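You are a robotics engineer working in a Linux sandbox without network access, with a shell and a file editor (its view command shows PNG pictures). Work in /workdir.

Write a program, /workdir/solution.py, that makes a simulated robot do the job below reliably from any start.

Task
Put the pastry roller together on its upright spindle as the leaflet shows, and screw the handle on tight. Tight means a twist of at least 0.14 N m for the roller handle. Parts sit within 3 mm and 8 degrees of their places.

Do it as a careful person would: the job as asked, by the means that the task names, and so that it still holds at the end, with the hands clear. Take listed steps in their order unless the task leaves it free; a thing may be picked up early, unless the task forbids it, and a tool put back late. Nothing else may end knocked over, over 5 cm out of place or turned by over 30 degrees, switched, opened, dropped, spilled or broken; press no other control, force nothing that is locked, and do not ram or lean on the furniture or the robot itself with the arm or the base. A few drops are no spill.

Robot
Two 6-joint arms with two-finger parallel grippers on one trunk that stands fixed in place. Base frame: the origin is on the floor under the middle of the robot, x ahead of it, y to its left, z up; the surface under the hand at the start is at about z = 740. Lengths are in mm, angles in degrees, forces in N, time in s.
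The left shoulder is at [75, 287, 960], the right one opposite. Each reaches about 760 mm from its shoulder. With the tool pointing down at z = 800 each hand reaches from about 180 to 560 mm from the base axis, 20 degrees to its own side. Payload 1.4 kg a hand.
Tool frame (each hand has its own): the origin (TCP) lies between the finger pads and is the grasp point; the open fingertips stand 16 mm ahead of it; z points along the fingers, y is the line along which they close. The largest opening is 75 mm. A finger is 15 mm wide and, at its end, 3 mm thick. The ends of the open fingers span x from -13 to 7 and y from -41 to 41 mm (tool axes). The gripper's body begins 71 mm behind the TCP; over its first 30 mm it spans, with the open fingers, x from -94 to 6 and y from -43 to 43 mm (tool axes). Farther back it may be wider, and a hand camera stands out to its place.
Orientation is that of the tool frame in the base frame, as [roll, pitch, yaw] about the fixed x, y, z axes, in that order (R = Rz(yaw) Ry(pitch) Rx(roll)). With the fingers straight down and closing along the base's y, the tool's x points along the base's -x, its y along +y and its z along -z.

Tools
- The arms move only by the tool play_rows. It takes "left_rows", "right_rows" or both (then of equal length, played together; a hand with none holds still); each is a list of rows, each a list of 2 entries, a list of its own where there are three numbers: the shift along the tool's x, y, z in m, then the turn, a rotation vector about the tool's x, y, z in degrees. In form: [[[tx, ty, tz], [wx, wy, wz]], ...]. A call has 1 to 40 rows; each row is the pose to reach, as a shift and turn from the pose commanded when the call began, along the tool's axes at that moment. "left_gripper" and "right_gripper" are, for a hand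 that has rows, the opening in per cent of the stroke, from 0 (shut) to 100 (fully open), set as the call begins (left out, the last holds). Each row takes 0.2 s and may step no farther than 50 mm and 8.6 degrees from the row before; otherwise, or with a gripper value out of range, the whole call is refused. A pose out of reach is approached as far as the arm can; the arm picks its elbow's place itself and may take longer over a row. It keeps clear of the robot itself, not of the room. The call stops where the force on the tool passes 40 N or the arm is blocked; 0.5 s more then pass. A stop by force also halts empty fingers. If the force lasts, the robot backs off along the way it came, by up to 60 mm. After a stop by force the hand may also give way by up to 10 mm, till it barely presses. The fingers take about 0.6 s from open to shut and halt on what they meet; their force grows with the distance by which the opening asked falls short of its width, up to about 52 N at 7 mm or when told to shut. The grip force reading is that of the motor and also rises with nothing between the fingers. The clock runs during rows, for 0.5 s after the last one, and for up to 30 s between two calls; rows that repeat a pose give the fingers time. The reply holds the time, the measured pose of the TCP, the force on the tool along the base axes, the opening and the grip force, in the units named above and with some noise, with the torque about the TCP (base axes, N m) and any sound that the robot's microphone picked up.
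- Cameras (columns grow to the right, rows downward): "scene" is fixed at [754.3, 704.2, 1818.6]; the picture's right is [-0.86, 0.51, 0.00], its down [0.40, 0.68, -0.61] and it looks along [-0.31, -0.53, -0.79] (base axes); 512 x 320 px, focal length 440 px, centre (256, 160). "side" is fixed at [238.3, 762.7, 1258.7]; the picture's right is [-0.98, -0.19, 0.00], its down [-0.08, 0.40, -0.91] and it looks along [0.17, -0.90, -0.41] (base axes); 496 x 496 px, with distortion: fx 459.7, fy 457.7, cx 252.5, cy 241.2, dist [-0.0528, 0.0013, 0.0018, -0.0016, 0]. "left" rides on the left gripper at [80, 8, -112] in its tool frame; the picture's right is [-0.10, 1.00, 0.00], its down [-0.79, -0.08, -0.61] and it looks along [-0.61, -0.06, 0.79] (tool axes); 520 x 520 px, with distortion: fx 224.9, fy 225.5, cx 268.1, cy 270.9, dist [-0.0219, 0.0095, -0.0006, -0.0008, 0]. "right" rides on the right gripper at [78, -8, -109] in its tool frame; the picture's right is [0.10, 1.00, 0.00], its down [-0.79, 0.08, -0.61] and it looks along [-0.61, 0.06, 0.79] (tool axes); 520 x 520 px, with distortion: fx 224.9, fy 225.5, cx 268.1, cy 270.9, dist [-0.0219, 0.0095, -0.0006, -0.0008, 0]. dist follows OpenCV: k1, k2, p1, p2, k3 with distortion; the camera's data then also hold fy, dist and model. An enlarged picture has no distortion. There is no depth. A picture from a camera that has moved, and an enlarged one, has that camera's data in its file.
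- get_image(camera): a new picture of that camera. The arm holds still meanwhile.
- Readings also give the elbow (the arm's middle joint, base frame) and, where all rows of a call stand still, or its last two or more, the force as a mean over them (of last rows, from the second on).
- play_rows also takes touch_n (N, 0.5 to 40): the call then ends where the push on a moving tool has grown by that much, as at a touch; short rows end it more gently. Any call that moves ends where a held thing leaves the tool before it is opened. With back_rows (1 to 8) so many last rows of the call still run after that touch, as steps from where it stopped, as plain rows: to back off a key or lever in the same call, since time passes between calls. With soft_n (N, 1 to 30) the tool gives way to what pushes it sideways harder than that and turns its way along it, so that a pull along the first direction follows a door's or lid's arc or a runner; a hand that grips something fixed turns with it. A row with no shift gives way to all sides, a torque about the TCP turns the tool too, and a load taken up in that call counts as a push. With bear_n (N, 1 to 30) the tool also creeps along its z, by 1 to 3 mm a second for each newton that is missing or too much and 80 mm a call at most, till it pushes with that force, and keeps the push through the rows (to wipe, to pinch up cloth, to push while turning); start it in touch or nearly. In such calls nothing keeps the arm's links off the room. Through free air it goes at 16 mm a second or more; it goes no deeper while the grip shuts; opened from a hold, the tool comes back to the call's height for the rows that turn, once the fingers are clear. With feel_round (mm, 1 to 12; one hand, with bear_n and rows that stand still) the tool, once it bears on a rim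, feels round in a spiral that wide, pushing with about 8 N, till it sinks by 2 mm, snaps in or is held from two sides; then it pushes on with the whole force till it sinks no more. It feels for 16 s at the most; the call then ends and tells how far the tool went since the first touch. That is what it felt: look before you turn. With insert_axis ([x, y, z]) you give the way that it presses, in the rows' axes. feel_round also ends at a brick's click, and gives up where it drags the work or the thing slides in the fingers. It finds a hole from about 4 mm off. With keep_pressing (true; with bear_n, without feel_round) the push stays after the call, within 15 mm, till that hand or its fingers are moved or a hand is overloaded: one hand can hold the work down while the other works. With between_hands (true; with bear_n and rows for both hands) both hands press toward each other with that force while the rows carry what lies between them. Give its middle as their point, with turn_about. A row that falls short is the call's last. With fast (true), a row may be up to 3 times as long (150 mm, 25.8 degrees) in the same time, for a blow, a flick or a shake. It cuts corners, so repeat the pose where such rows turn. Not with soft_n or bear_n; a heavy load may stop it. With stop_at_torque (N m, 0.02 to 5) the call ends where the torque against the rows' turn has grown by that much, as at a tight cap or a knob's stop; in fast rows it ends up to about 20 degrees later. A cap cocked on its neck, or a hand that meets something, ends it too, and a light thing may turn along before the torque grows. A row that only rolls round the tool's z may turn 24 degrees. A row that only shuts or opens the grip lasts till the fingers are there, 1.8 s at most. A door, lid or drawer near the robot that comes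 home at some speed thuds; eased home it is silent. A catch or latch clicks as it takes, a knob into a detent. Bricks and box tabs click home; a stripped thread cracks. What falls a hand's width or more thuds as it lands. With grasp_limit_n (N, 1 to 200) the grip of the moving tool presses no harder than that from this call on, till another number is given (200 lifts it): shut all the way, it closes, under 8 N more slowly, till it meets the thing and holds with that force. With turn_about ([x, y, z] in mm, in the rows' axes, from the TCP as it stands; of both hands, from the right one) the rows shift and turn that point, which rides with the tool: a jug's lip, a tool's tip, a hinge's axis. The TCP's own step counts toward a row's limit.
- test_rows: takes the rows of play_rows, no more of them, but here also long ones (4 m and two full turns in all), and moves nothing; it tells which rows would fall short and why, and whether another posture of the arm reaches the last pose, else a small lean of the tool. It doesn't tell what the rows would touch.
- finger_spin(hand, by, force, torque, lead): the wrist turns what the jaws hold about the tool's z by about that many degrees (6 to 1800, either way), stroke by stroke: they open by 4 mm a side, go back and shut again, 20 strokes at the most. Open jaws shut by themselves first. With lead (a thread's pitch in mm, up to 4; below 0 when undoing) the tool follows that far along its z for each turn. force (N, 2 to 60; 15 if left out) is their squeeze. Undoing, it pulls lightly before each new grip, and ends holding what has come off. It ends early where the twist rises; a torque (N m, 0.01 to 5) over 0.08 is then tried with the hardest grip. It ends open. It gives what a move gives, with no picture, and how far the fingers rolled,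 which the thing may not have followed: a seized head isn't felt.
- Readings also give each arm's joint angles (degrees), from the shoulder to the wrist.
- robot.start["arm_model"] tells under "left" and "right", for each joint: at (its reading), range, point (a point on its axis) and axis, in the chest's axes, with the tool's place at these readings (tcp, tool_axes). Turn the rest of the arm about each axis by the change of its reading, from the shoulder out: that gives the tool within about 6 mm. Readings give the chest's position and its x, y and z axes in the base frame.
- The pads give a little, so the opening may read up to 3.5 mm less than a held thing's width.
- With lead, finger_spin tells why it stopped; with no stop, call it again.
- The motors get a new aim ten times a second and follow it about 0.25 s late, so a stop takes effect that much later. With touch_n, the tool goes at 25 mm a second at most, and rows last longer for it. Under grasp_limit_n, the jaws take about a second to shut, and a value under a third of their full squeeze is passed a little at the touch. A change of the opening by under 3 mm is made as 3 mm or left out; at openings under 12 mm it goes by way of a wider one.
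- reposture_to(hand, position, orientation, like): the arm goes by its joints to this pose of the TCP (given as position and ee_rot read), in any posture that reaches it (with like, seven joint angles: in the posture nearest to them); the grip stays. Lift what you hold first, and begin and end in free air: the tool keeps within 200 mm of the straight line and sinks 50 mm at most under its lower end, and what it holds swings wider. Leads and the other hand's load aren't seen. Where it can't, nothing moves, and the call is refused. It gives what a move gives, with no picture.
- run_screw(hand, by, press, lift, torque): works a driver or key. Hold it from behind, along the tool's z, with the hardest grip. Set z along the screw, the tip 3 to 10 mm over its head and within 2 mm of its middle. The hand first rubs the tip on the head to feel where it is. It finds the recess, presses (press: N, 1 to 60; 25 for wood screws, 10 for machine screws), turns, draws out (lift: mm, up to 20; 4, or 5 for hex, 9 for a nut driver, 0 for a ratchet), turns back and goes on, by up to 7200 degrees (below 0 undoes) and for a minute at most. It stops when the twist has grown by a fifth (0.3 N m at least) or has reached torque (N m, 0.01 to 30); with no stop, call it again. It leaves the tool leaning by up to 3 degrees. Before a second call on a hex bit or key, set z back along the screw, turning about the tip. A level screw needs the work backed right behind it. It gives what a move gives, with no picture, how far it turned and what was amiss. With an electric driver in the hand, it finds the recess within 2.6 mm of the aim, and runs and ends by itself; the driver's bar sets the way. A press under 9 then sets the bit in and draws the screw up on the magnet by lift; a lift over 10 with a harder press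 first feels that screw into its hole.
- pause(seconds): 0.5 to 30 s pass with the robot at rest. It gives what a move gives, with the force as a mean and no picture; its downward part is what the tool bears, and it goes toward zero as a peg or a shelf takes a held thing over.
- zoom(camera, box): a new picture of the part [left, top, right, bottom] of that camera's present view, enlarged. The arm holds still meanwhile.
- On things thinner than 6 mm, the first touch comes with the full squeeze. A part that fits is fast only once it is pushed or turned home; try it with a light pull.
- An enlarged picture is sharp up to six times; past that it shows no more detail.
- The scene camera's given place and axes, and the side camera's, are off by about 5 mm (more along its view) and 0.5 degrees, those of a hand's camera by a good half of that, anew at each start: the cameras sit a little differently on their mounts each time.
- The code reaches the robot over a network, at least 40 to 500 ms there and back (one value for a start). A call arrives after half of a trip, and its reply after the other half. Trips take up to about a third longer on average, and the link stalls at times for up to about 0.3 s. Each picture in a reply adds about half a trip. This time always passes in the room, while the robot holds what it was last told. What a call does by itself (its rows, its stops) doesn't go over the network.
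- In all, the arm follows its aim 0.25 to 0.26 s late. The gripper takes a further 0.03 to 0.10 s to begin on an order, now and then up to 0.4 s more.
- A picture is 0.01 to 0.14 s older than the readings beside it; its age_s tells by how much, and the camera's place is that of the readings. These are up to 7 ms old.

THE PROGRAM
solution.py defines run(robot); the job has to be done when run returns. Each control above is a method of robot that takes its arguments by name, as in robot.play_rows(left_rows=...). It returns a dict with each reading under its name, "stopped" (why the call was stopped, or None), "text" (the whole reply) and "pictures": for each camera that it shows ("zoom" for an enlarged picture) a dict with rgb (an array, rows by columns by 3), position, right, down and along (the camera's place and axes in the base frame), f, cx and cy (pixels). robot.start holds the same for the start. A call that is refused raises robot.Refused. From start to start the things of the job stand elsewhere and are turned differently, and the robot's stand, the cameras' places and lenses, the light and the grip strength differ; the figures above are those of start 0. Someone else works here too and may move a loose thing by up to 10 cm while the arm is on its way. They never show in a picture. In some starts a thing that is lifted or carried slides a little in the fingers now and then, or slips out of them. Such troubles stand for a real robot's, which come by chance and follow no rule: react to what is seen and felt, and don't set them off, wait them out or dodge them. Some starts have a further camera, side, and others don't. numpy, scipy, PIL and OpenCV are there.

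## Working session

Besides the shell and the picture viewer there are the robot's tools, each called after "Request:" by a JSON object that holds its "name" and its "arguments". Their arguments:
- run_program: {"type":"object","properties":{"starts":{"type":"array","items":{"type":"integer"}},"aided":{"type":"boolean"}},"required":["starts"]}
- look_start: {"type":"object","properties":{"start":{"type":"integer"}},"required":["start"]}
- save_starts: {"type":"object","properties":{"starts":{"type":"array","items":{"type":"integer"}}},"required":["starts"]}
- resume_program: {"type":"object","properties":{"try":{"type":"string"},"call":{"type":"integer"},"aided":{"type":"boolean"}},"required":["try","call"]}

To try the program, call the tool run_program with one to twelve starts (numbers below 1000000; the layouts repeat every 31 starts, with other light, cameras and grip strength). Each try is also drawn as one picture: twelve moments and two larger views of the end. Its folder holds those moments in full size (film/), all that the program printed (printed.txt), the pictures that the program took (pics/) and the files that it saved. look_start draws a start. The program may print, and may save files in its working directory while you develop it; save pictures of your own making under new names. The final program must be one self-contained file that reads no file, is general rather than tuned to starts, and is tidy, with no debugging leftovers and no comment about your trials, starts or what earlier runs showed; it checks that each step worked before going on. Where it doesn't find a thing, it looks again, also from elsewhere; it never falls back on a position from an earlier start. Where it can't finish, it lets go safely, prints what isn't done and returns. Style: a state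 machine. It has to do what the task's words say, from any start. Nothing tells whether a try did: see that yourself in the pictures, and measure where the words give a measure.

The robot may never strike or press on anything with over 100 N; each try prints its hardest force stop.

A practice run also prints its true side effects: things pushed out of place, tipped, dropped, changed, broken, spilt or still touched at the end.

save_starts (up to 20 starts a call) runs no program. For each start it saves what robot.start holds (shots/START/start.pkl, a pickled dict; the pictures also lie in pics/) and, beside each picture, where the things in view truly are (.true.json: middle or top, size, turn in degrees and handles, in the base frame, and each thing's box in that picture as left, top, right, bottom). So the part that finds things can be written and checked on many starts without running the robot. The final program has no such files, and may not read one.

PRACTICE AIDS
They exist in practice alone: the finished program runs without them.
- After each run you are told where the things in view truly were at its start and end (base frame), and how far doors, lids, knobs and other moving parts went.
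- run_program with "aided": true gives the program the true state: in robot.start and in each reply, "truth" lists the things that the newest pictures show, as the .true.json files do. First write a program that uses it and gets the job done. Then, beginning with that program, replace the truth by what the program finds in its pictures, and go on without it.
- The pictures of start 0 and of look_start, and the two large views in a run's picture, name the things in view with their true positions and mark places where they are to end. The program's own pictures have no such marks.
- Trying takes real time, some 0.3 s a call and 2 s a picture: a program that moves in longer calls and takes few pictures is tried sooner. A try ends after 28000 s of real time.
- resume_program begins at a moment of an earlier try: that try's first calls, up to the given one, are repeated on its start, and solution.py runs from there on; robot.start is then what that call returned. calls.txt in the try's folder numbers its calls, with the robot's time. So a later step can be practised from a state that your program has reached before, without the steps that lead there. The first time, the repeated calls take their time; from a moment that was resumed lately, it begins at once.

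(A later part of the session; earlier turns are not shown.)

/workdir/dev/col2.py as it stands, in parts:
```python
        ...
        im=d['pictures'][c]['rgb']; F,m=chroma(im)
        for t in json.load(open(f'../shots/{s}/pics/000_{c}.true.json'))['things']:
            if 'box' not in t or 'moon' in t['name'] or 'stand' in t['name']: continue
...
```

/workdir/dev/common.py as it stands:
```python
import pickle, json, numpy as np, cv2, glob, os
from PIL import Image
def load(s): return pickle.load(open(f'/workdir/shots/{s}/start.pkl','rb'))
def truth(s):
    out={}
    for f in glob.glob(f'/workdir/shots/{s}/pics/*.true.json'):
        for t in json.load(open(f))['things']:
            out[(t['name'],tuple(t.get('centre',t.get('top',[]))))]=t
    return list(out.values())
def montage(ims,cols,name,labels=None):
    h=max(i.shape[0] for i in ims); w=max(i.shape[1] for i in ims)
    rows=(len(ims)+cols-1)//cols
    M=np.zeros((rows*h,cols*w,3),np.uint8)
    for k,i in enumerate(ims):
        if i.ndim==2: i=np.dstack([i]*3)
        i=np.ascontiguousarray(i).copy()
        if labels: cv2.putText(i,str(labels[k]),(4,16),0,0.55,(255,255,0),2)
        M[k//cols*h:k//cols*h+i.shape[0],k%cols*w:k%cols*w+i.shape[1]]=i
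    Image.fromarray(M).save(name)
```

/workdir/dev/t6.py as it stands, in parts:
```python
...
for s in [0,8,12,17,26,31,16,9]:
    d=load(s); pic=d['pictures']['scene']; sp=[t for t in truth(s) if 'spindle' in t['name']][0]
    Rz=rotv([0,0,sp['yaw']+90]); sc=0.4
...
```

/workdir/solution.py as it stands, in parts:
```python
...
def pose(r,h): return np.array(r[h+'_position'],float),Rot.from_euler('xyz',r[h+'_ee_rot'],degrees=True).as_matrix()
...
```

View /workdir/dev/m1.png

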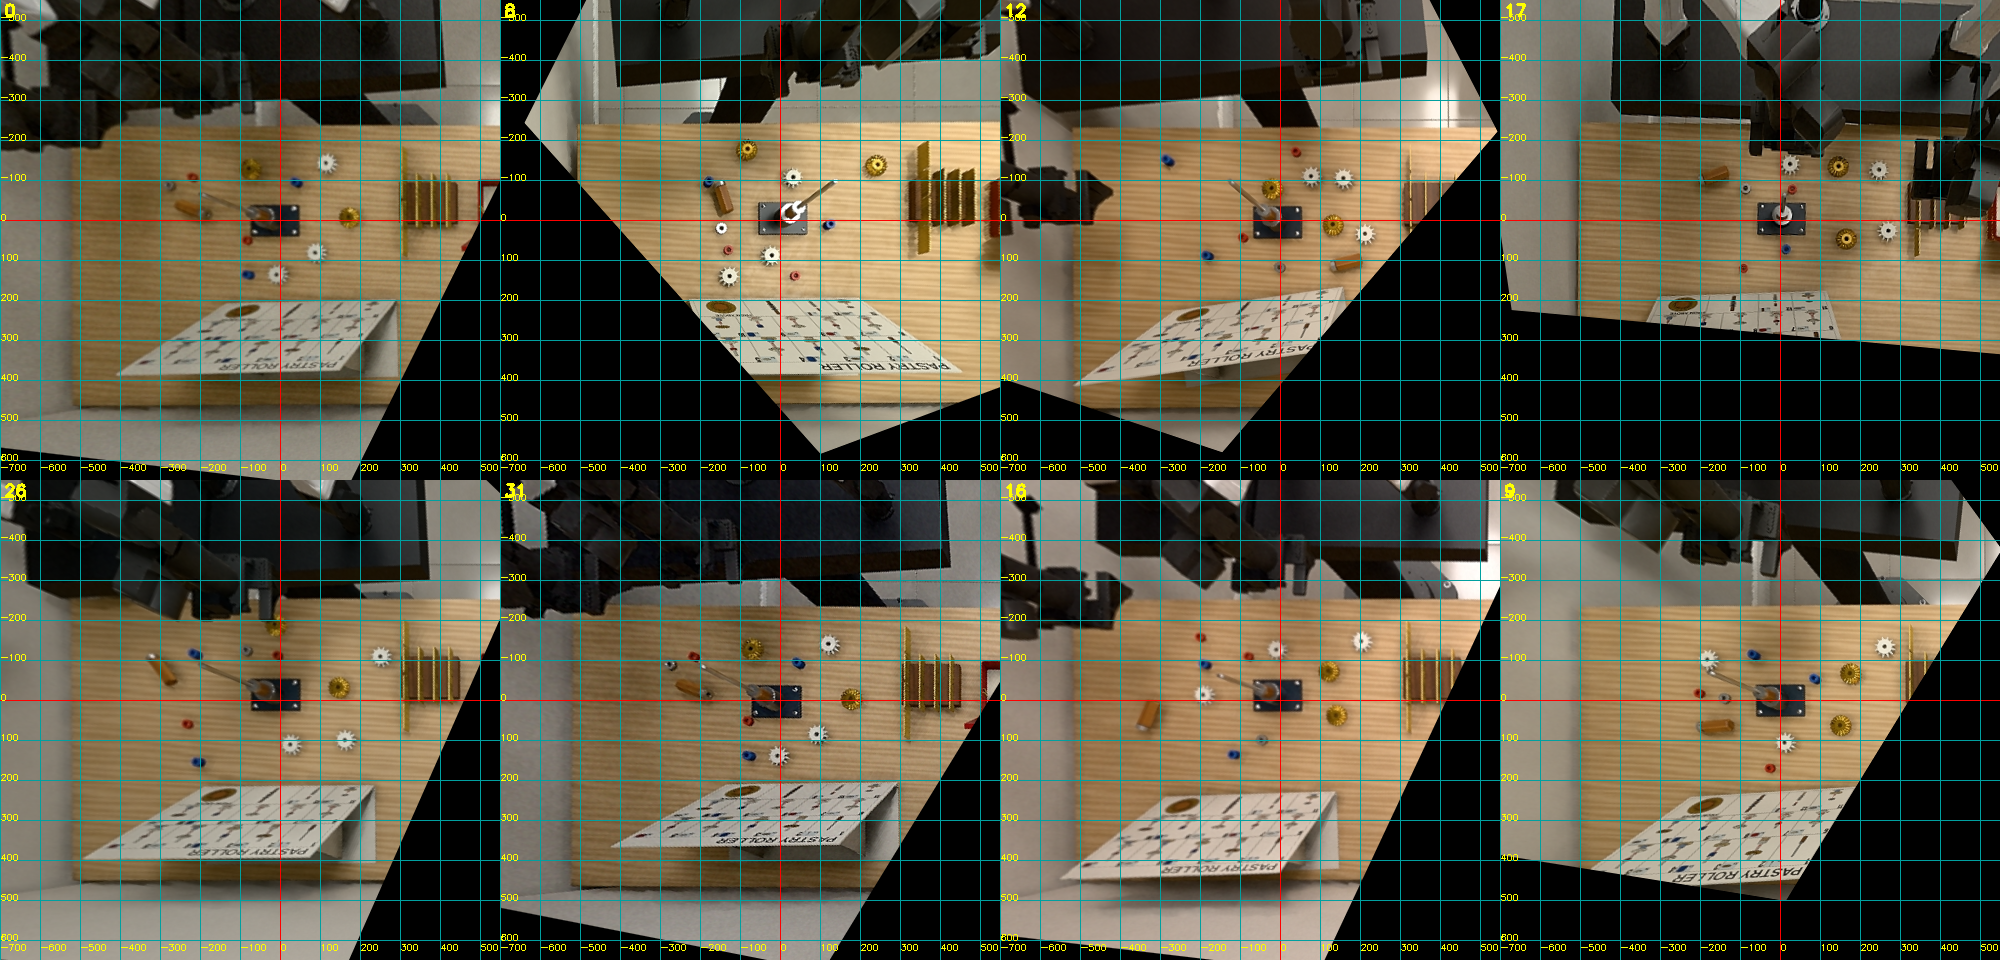

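```bash
cd /workdir/dev; python3 - <<'E'
from common import *
np.set_printoptions(precision=2,suppress=True,linewidth=200)
for run in sorted(glob.glob('/workdir/runs/009*')):
  o=pickle.load(open(run+'/out.pkl','rb'))
  for h in ['left','right']:
    W=[];D=[]
    for hh,r,pic,_ in o:
        if hh!=h: continue
        L=np.log(pic['rgb']+6.); F=np.dstack([L[...,0]-L[...,1],L[...,2]-L[...,1],L[...,1]])
        m=(F[...,0]>0.12)&(F[...,0]<0.36)&(F[...,1]>-0.65)&(F[...,1]<-0.25)&(F[...,2]>4.2)
        W.append(np.median(F[m],0)); D.append(pic['rgb'].mean())
    print(h,np.mean(W,0),np.std(W,0),np.min(W,0),np.max(W,0),np.percentile(D,[0,50,100]))
E
mkdir -p src; cat > src/a_geom.py <<'E'
"""Assemble the pastry roller on its upright spindle and screw its handle tight.

Lengths are in mm, angles in degrees and forces in N.  A pose is a pair (point, axes).
"""
from dataclasses import dataclass
from itertools import combinations, product

import cv2
import numpy as np
from scipy import ndimage
from scipy.optimize import least_squares, linear_sum_assignment
from scipy.spatial.transform import Rotation

# ---------------------------------------------------------------------------- the job

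TABLE = 740.0
UP = np.array([0.0, 0.0, 1.0])


@dataclass(frozen=True)
class Kind:
    """A sort of part: its outer size and the colour by which it is told."""
    name: str
    colour: str
    radius: float
    height: float


CRIMPER = Kind("crimping wheel", "brass", 26.0, 12.0)
SPIKED = Kind("spiked wheel", "pale", 26.0, 12.0)
LONG = Kind("long spacer", "blue", 11.0, 18.0)
SHORT = Kind("short spacer", "red", 11.0, 10.0)
COLLAR = Kind("end collar", "pale", 13.0, 9.0)
HANDLE = Kind("roller handle", "orange", 15.0, 75.0)
PLATE = Kind("spindle plate", "navy", 60.0, 8.0)

# The leaflet's order on the spindle, from the bottom up; the handle comes last.
LEAFLET = (CRIMPER, LONG, SPIKED, SHORT, SPIKED, SHORT, SPIKED, LONG, CRIMPER, COLLAR)

SEAT = TABLE + 83.0       # where the first wheel rests
SHOULDER = TABLE + 208.0  # where the plain shaft ends and its thread begins
TIP = TABLE + 218.0
SHAFT_RADIUS = 5.0

# ---------------------------------------------------------------------------- geometry


def unit(v):
    return np.asarray(v, float) / np.linalg.norm(v, axis=-1, keepdims=True)


def turn(vector):
    """The rotation matrix of a rotation vector."""
    return cv2.Rodrigues(np.radians(np.asarray(vector, float)))[0]


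def turn_vector(matrix):
    return Rotation.from_matrix(matrix).as_rotvec(degrees=True)


def turn_between(a, b):
    """The least rotation that takes direction a to direction b."""
    axis = np.cross(a, b)
    size = np.linalg.norm(axis)
    return turn(axis / max(size, 1e-9) * np.degrees(np.arctan2(size, np.dot(a, b))))


def angle_between(a, b):
    return np.degrees(np.arccos(np.clip(np.dot(unit(a), unit(b)), -1, 1)))


def heading(v):
    return np.degrees(np.arctan2(v[1], v[0]))


def level_direction(yaw):
    return np.array([np.cos(np.radians(yaw)), np.sin(np.radians(yaw)), 0.0])


def wrap(angle, period=360.0):
    return (angle + period / 2) % period - period / 2


def flat_distance(a, b):
    return np.linalg.norm(np.asarray(a)[..., :2] - np.asarray(b)[..., :2], axis=-1)


def hand_axes(yaw, lean):
    """Tool axes with the fingers leaning from the plumb line toward yaw and closing level."""
    return turn([0, 0, yaw]) @ turn([0, 180 - lean, 0])


def between(a, b, step=30.0, swing=6.0):
    """Poses along the straight way from pose a to pose b, without a itself."""
    shift, spin = b[0] - a[0], turn_vector(b[1] @ a[1].T)
    n = int(max(1, np.ceil(np.linalg.norm(shift) / step), np.ceil(np.linalg.norm(spin) / swing)))
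    return [(a[0] + shift * k / n, turn(spin * k / n) @ a[1]) for k in range(1, n + 1)]


# ---------------------------------------------------------------------------- the arm's build

UPPER_ARM, FOREARM, WRIST_LINK = 264.0, 252.25, 74.0
SHOULDER_OUT, ELBOW_BEND = 20.0, 13.76
WRIST = np.array([-44.1, 0.0, -166.3])  # where the last two axes cross, in the tool frame
RANGES = np.array([[-148, 173], [-88, 118], [2, 175], [-88, 88], [2, 178], [-118, 118]], float)


def arm_root(side):
    """The first joint's axis at shoulder height; side is 1 for left and -1 for right."""
    return np.array([60.0, 300.0 * side, 960.0])


def arm_chain(side, q):
    """Shoulder, elbow and both wrist points, and the tool's axes, for joint angles q."""
    swing = turn([0, 0, -side * q[0]])
    slope = np.radians([90, q[1], q[1] + q[2] - ELBOW_BEND, q[1] + q[2] + q[3]])
    links = np.c_[np.sin(slope), np.zeros(4), np.cos(slope)]
    links *= np.array([SHOULDER_OUT, UPPER_ARM, FOREARM, WRIST_LINK])[:, None]
    axes = (swing @ turn([0, np.degrees(slope[3]), 0]) @ turn([side * (90 - q[4]), 0, 0])
            @ turn([0, 0, -side * q[5]]))
    return arm_root(side) + np.cumsum(links, axis=0) @ swing.T, axes


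def forward(side, q):
    points, axes = arm_chain(side, q)
    return points[3] - axes @ WRIST, axes


def inverse(side, pose):
    """Joint angles for a pose, and by how much the arm could still stretch there."""
    wrist = pose[0] + pose[1] @ WRIST - arm_root(side)
    swing = heading(wrist)
    axes = turn([0, 0, -swing]) @ pose[1]
    pitch = np.arctan2(axes[0, 2], axes[2, 2]) % (2 * np.pi)
    splay = -np.degrees(np.arcsin(np.clip(axes[1, 2], -1, 1)))
    roll = heading((turn([-splay, 0, 0]) @ turn([0, -np.degrees(pitch), 0]) @ axes)[:, 0])
    out = np.hypot(wrist[0], wrist[1]) - SHOULDER_OUT - WRIST_LINK * np.sin(pitch)
    rise = wrist[2] - WRIST_LINK * np.cos(pitch)
    span = np.hypot(out, rise)
    fold = np.arccos(np.clip((span ** 2 - UPPER_ARM ** 2 - FOREARM ** 2)
                             / (2 * UPPER_ARM * FOREARM), -1, 1))
    lift = np.arctan2(out, rise) - np.arctan2(FOREARM * np.sin(fold),
                                              UPPER_ARM + FOREARM * np.cos(fold))
    lift, fold, pitch = np.degrees([lift, fold, pitch])
    q = [-side * swing, lift, fold + ELBOW_BEND, pitch - lift - fold - ELBOW_BEND,
         90 - side * splay, -side * roll]
    return np.array(q), UPPER_ARM + FOREARM - span


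def wrist_error(side, q, offsets):
    """How the hand is turned from its reading when the wrist's joints are off by offsets."""
    return arm_chain(side, q + np.r_[0, 0, 0, offsets])[1] @ arm_chain(side, q)[1].T


E
cat > src/b_view.py <<'E'
# ---------------------------------------------------------------------------- pictures


class View:
    """A picture with its lens and the camera's pose."""

    def __init__(self, picture, wood=None):
        self.rgb = picture["rgb"]
        self.focal = np.array([picture["f"], picture.get("fy", picture["f"])], float)
        self.centre = np.array([picture["cx"], picture["cy"]], float)
        self.dist = np.array(picture.get("dist", np.zeros(5)), float)
        self.origin = np.array(picture["position"], float)
        self.axes = np.array([picture["right"], picture["down"], picture["along"]], float).T
        self.size = np.array(self.rgb.shape[1::-1])
        logs = np.log(cv2.GaussianBlur(self.rgb.astype(np.float32), (0, 0), 0.8) + 6)
        tint = np.dstack([logs[..., 0] - logs[..., 1], logs[..., 2] - logs[..., 1], logs[..., 1]])
        self.wood = wood_tint(tint) if wood is None else wood
        self.tint = tint - self.wood  # redness, blueness and lightness against the table's wood

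    def pixels(self, points):
        local = (np.asarray(points, float) - self.origin) @ self.axes
        x, y = np.moveaxis(local[..., :2] / np.maximum(local[..., 2:], 1.0), -1, 0)
        k1, k2, p1, p2, k3 = self.dist
        r2 = np.minimum(x * x + y * y, 4.0)
        gain = 1 + r2 * (k1 + r2 * (k2 + r2 * k3))
        bent = np.stack([x * gain + 2 * p1 * x * y + p2 * (r2 + 2 * x * x),
                         y * gain + p1 * (r2 + 2 * y * y) + 2 * p2 * x * y], axis=-1)
        return bent * self.focal + self.centre

    def local_rays(self, pixels):
        plain = (np.asarray(pixels, float).reshape(-1, 1, 2) - self.centre) / self.focal
        plain = cv2.undistortPoints(plain, np.eye(3), self.dist)[:, 0]
        return unit(np.c_[plain, np.ones(len(plain))])

    def rays(self, pixels):
        return self.local_rays(pixels) @ self.axes.T

    def on_level(self, pixels, z):
        """Where the rays through pixels meet the level plane at height z."""
        rays = self.rays(pixels)
        return self.origin + rays * ((z - self.origin[2]) / np.minimum(rays[:, 2:], -1e-3))

    def shows(self, pixels, margin=0):
        return np.all((pixels >= margin) & (pixels <= self.size - 1 - margin), axis=-1)

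    def look_up(self, image, points):
        """The values of an image of this view at points in space; zero outside it."""
        pixels = self.pixels(points)
        at = np.clip(np.round(pixels), 0, self.size - 1).astype(int)
        return image[at[..., 1], at[..., 0]] * self.shows(pixels)

    def mask(self, colour):
        red, blue, light = np.moveaxis(self.tint, -1, 0)
        if colour == "red":
            return (red > 0.5) & (light > -2.4)
        if colour == "blue":
            return (red < -0.5) & (blue > 0.6) & (blue + light > -0.15)
        if colour == "navy":
            return (red < -0.3) & (blue > 0.4) & (blue + light <= -0.15)
        if colour == "pale":
            return (red < -0.06) & (red > -0.32) & (blue > 0.13) & (light > -0.8)
        if colour == "brass":
            return (blue < -0.45) & (red < 0.08 - 0.09 * blue) & (light > -1.4)
        if colour == "orange":
            return (blue < -0.3) & (red >= 0.08 - 0.09 * blue) & (red < 0.5) & (light > -1.6)
        return (abs(red) < 0.07) & (abs(blue + 0.05) < 0.17) & (light > -0.9)


def wood_tint(tint):
    """The table's own tint in a wide picture, which takes out the camera's colour cast."""
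    red, blue, light = np.moveaxis(tint, -1, 0)
    woody = (red > 0.12) & (red < 0.38) & (blue > -0.68) & (blue < -0.25) & (light > 4.2)
    if woody.sum() < 500:
        woody = light > np.median(light)
    return np.median(tint[woody], axis=0)


# ---------------------------------------------------------------------------- finding things


@dataclass(eq=False)
class Thing:
    """A part somewhere: its middle and its axis (a handle's points to its steel end)."""
    kind: Kind
    point: np.ndarray
    axis: np.ndarray


def outlines(mask, least=10):
    """The convex outline of each whole blob in a mask, with the share of it that is filled."""
    mask = cv2.morphologyEx(mask.astype(np.uint8), cv2.MORPH_CLOSE, np.ones((3, 3), np.uint8))
    for contour in cv2.findContours(mask, cv2.RETR_EXTERNAL, cv2.CHAIN_APPROX_SIMPLE)[0]:
        hull = cv2.convexHull(contour)
        area = cv2.contourArea(hull)
        corners = hull[:, 0]
        if area >= least and corners.min() > 0 and np.all(corners < np.array(mask.shape[::-1]) - 1):
            yield corners.astype(float), cv2.contourArea(contour) / area


def middle_of(outline):
    moments = cv2.moments(outline[:, :2].astype(np.float32))
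    if moments["m00"] < 1:
        return outline.mean(axis=0)
    return np.array([moments["m10"] / moments["m00"], moments["m01"] / moments["m00"], outline[0, 2]])


def wood_around(view, wood, outline, gap=9.0):
    """The share of bare table on a line that runs round an outline."""
    middle = middle_of(outline)
    ways = np.array([level_direction(yaw) for yaw in range(0, 360, 12)])
    reach = ((outline - middle) @ ways.T).max(axis=0)
    return view.look_up(wood, middle + ways * (reach[:, None] + gap)).mean()


# What of a lying ring shows in its colour: height of its middle, width, and thickness.
RING_LOOKS = {CRIMPER: (7, 49, 8), SPIKED: (8, 43, 9), LONG: (9, 22, 18), SHORT: (5, 22, 10),
              COLLAR: (7, 25, 5)}


def find_rings(view, wood):
    for kind, (height, width, thickness) in RING_LOOKS.items():
        for corners, _ in outlines(view.mask(kind.colour)):
            outline = view.on_level(corners, TABLE + height)
            middle = middle_of(outline)
            away = (middle - view.origin) * [1, 1, 0]
            stretch = np.linalg.norm(away) / (view.origin[2] - middle[2])
            across = np.ptp(outline @ np.cross(UP, unit(away))) / width
            along = np.ptp(outline @ unit(away)) / (width + thickness * stretch)
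            if (stretch < 4 and 0.72 < across < 1.3 and 0.62 < along < 1.35
                    and wood_around(view, wood, outline) > 0.55):
                yield Thing(kind, np.r_[middle[:2], TABLE + kind.height / 2], UP)


def find_plates(view, wood):
    for corners, _ in outlines(view.mask("navy"), 60):
        outline = view.on_level(corners, TABLE + 6)
        middle, sides, yaw = cv2.minAreaRect(outline[:, :2].astype(np.float32))
        if (100 < max(sides) < 150 and 65 < min(sides) < 110
                and wood_around(view, wood, outline) > 0.45):
            yield Thing(PLATE, np.r_[middle, TABLE + 4],
                        level_direction(yaw + (90 if sides[1] > sides[0] else 0)))


def handle_body(middle, axis):
    """The corners of the wooden part of a handle that lies on one of its six faces."""
    side = np.cross(UP, axis)
    six = np.radians(np.arange(0, 360, 60))
    section = HANDLE.radius * (np.outer(np.cos(six), side) + np.outer(np.sin(six), UP))
    return middle + np.r_[section - 37.5 * axis, section + 27.5 * axis]


def overlap(a, b):
    """Intersection over union of the convex hulls of two sets of pixels."""
    a, b = (cv2.convexHull(p.astype(np.float32)) for p in (a, b))
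    both = cv2.intersectConvexConvex(a, b)[0]
    return both / (cv2.contourArea(a) + cv2.contourArea(b) - both + 1e-6)


def find_handles(view, wood):
    pale = cv2.blur(view.mask("pale").astype(np.float32), (3, 3))
    for corners, filled in outlines(view.mask("orange"), 40):
        outline = view.on_level(corners, TABLE + 14)
        middle = middle_of(outline)
        if filled < 0.7 or not 45 < np.ptp(outline, axis=0).max() < 160:
            continue
        fit, yaw = max((overlap(corners, view.pixels(handle_body(
            middle + 5 * level_direction(yaw), level_direction(yaw)))), yaw)
            for yaw in range(0, 180, 5))
        if fit < 0.6 or wood_around(view, wood, outline) < 0.5:
            continue
        ends = level_direction(yaw) * [[1], [-1]]
        cap = np.array(list(product((34, 38, 42), (-7, 0, 7), (0, 6, 11))), float)
        steel = [view.look_up(pale, middle + cap @ [end, np.cross(UP, end), UP]).mean() for end in ends]
        axis = ends[np.argmax(steel)]
        yield Thing(HANDLE, middle + 5 * axis, axis * max(np.ptp(steel), 0.01))


def find_things(view):
    """All that looks like a part lying on the table in a wide picture."""
    wood = view.mask("wood")
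    handles = list(find_handles(view, wood))
    caps = [h.point + end * 32 * unit(h.axis) for h in handles for end in (1, -1)]
    rings = [ring for ring in find_rings(view, wood)
             if ring.kind is not COLLAR or all(flat_distance(ring.point, cap) > 17 for cap in caps)]
    return [thing for thing in rings + handles + list(find_plates(view, wood))
            if 100 < thing.point[0] < 900 and abs(thing.point[1]) < 650]


E
cat > build.sh <<'E'
#!/bin/bash
cd /workdir/dev; cat src/*.py > sol.py; cat sol.py "$@" > ../solution.py
E
chmod +x build.sh; cat src/*.py > sol.py
cat > t7.py <<'E'
from common import *
from sol import *
from collections import Counter
np.set_printoptions(precision=1,suppress=True,linewidth=200)
C=Counter(); bad=[]
for s in list(range(36))+[62,93,124,155]:
    d=load(s); T=truth(s)
    for c in ['left','right','scene','side']:
        v=View(d['pictures'][c]); F=find_things(v)
        TT=[t for t in json.load(open(f'../shots/{s}/pics/000_{c}.true.json'))['things'] if 'box' in t]
        used=set()
        for f in F:
            u=v.pixels(f.point)
            if f.kind is PLATE: C[c[:2],'plate']+=1; continue
            m=[i for i,t in enumerate(TT) if t['name']==f.kind.name and t['box'][0]<=u[0]<=t['box'][2] and t['box'][1]<=u[1]<=t['box'][3]]
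            if m:
                used.add(m[0]); C[c[:2],'ok',f.kind.name]+=1
                if f.kind is HANDLE: C['hy',int(round(wrap(heading(f.axis)-TT[m[0]]['yaw'])/30)*30)]+=1
            else: C[c[:2],'false',f.kind.name]+=1; bad.append((v.rgb,u,f'{s}{c[:2]} F {f.kind.name[:6]}'))
        for i,t in enumerate(TT):
            if i not in used and any(k in t['name'] for k in ['wheel','spacer','collar','handle']):
                C[c[:2],'miss',t['name']]+=1
                if c in('left','right'): bad.append((v.rgb,np.reshape(t['box'],(2,2)).mean(0),f'{s}{c[:2]} M {t["name"][:6]}'))
for k in sorted(C,key=str): print(k,C[k],end='; ')
bad.sort(key=lambda b:b[2].split()[1:])
montage([cv2.resize(cv2.getRectSubPix(im,(60,60),tuple(map(float,u))),(130,130)) for im,u,_ in bad[:120]],15,'m1.png',[b[2].replace(' ','') for b in bad])
E
python3 t7.py
```

```text
left [ 0.22 -0.43  4.94] [0.   0.01 0.06] [ 0.21 -0.46  4.8 ] [ 0.22 -0.41  5.09] [ 83.34 105.95 139.15]
right [ 0.19 -0.44  4.85] [0.   0.02 0.07] [ 0.18 -0.47  4.7 ] [ 0.19 -0.39  4.98] [ 82.35 102.83 115.94]
left [ 0.21 -0.34  4.83] [0.   0.01 0.06] [ 0.2  -0.37  4.73] [ 0.22 -0.32  4.98] [ 75.73  95.84 108.48]
right [ 0.18 -0.36  4.92] [0.   0.02 0.05] [ 0.17 -0.4   4.77] [ 0.19 -0.32  5.04] [ 91.16 109.96 119.  ]
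left [ 0.2  -0.37  5.06] [0.   0.01 0.06] [ 0.19 -0.39  4.95] [ 0.2  -0.35  5.16] [ 95.31 113.89 136.21]
right [ 0.19 -0.34  4.98] [0.   0.01 0.05] [ 0.18 -0.37  4.83] [ 0.19 -0.32  5.09] [ 93.8  118.1  131.68]
('hy', -150) 2; ('hy', -180) 54; ('hy', 0) 4; ('hy', 180) 56; ('le', 'false', 'end collar') 48; ('le', 'false', 'roller handle') 21; ('le', 'miss', 'crimping wheel') 7; ('le', 'miss', 'end collar') 3; ('le', 'miss', 'long spacer') 34; ('le', 'miss', 'roller handle') 8; ('le', 'miss', 'short spacer') 8; ('le', 'miss', 'spiked wheel') 3; ('le', 'ok', 'crimping wheel') 66; ('le', 'ok', 'end collar') 29; ('le', 'ok', 'long spacer') 26; ('le', 'ok', 'roller handle') 27; ('le', 'ok', 'short spacer') 54; ('le', 'ok', 'spiked wheel') 109; ('le', 'plate') 15; ('ri', 'false', 'crimping wheel') 2; ('ri', 'false', 'end collar') 62; ('ri', 'false', 'roller handle') 15; ('ri', 'false', 'spiked wheel') 10; ('ri', 'miss', 'crimping wheel') 11; ('ri', 'miss', 'end collar') 6; ('ri', 'miss', 'long spacer') 48; ('ri', 'miss', 'roller handle') 15; ('ri', 'miss', 'short spacer') 14; ('ri', 'miss', 'spiked wheel') 29; ('ri', 'ok', 'crimping wheel') 62; ('ri', 'ok', 'end collar') 31; ('ri', 'ok', 'long spacer') 23; ('ri', 'ok', 'roller handle') 25; ('ri', 'ok', 'short spacer') 52; ('ri', 'ok', 'spiked wheel') 67; ('ri', 'plate') 8; ('sc', 'false', 'crimping wheel') 2; ('sc', 'false', 'end collar') 84; ('sc', 'false', 'roller handle') 4; ('sc', 'false', 'spiked wheel') 2; ('sc', 'miss', 'crimping wheel') 1; ('sc', 'miss', 'end collar') 5; ('sc', 'miss', 'long spacer') 69; ('sc', 'miss', 'roller handle') 5; ('sc', 'miss', 'short spacer') 21; ('sc', 'miss', 'spiked wheel') 2; ('sc', 'ok', 'crimping wheel') 79; ('sc', 'ok', 'end collar') 35; ('sc', 'ok', 'long spacer') 10; ('sc', 'ok', 'roller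 handle') 35; ('sc', 'ok', 'short spacer') 54; ('sc', 'ok', 'spiked wheel') 118; ('sc', 'plate') 18; ('si', 'false', 'crimping wheel') 2; ('si', 'false', 'end collar') 37; ('si', 'false', 'roller handle') 13; ('si', 'false', 'spiked wheel') 2; ('si', 'miss', 'crimping wheel') 7; ('si', 'miss', 'end collar') 20; ('si', 'miss', 'long spacer') 64; ('si', 'miss', 'roller handle') 11; ('si', 'miss', 'short spacer') 18; ('si', 'miss', 'spiked wheel') 11; ('si', 'ok', 'crimping wheel') 73; ('si', 'ok', 'end collar') 19; ('si', 'ok', 'long spacer') 13; ('si', 'ok', 'roller handle') 29; ('si', 'ok', 'short spacer') 57; ('si', 'ok', 'spiked wheel') 107; ('si', 'plate') 9; 
```

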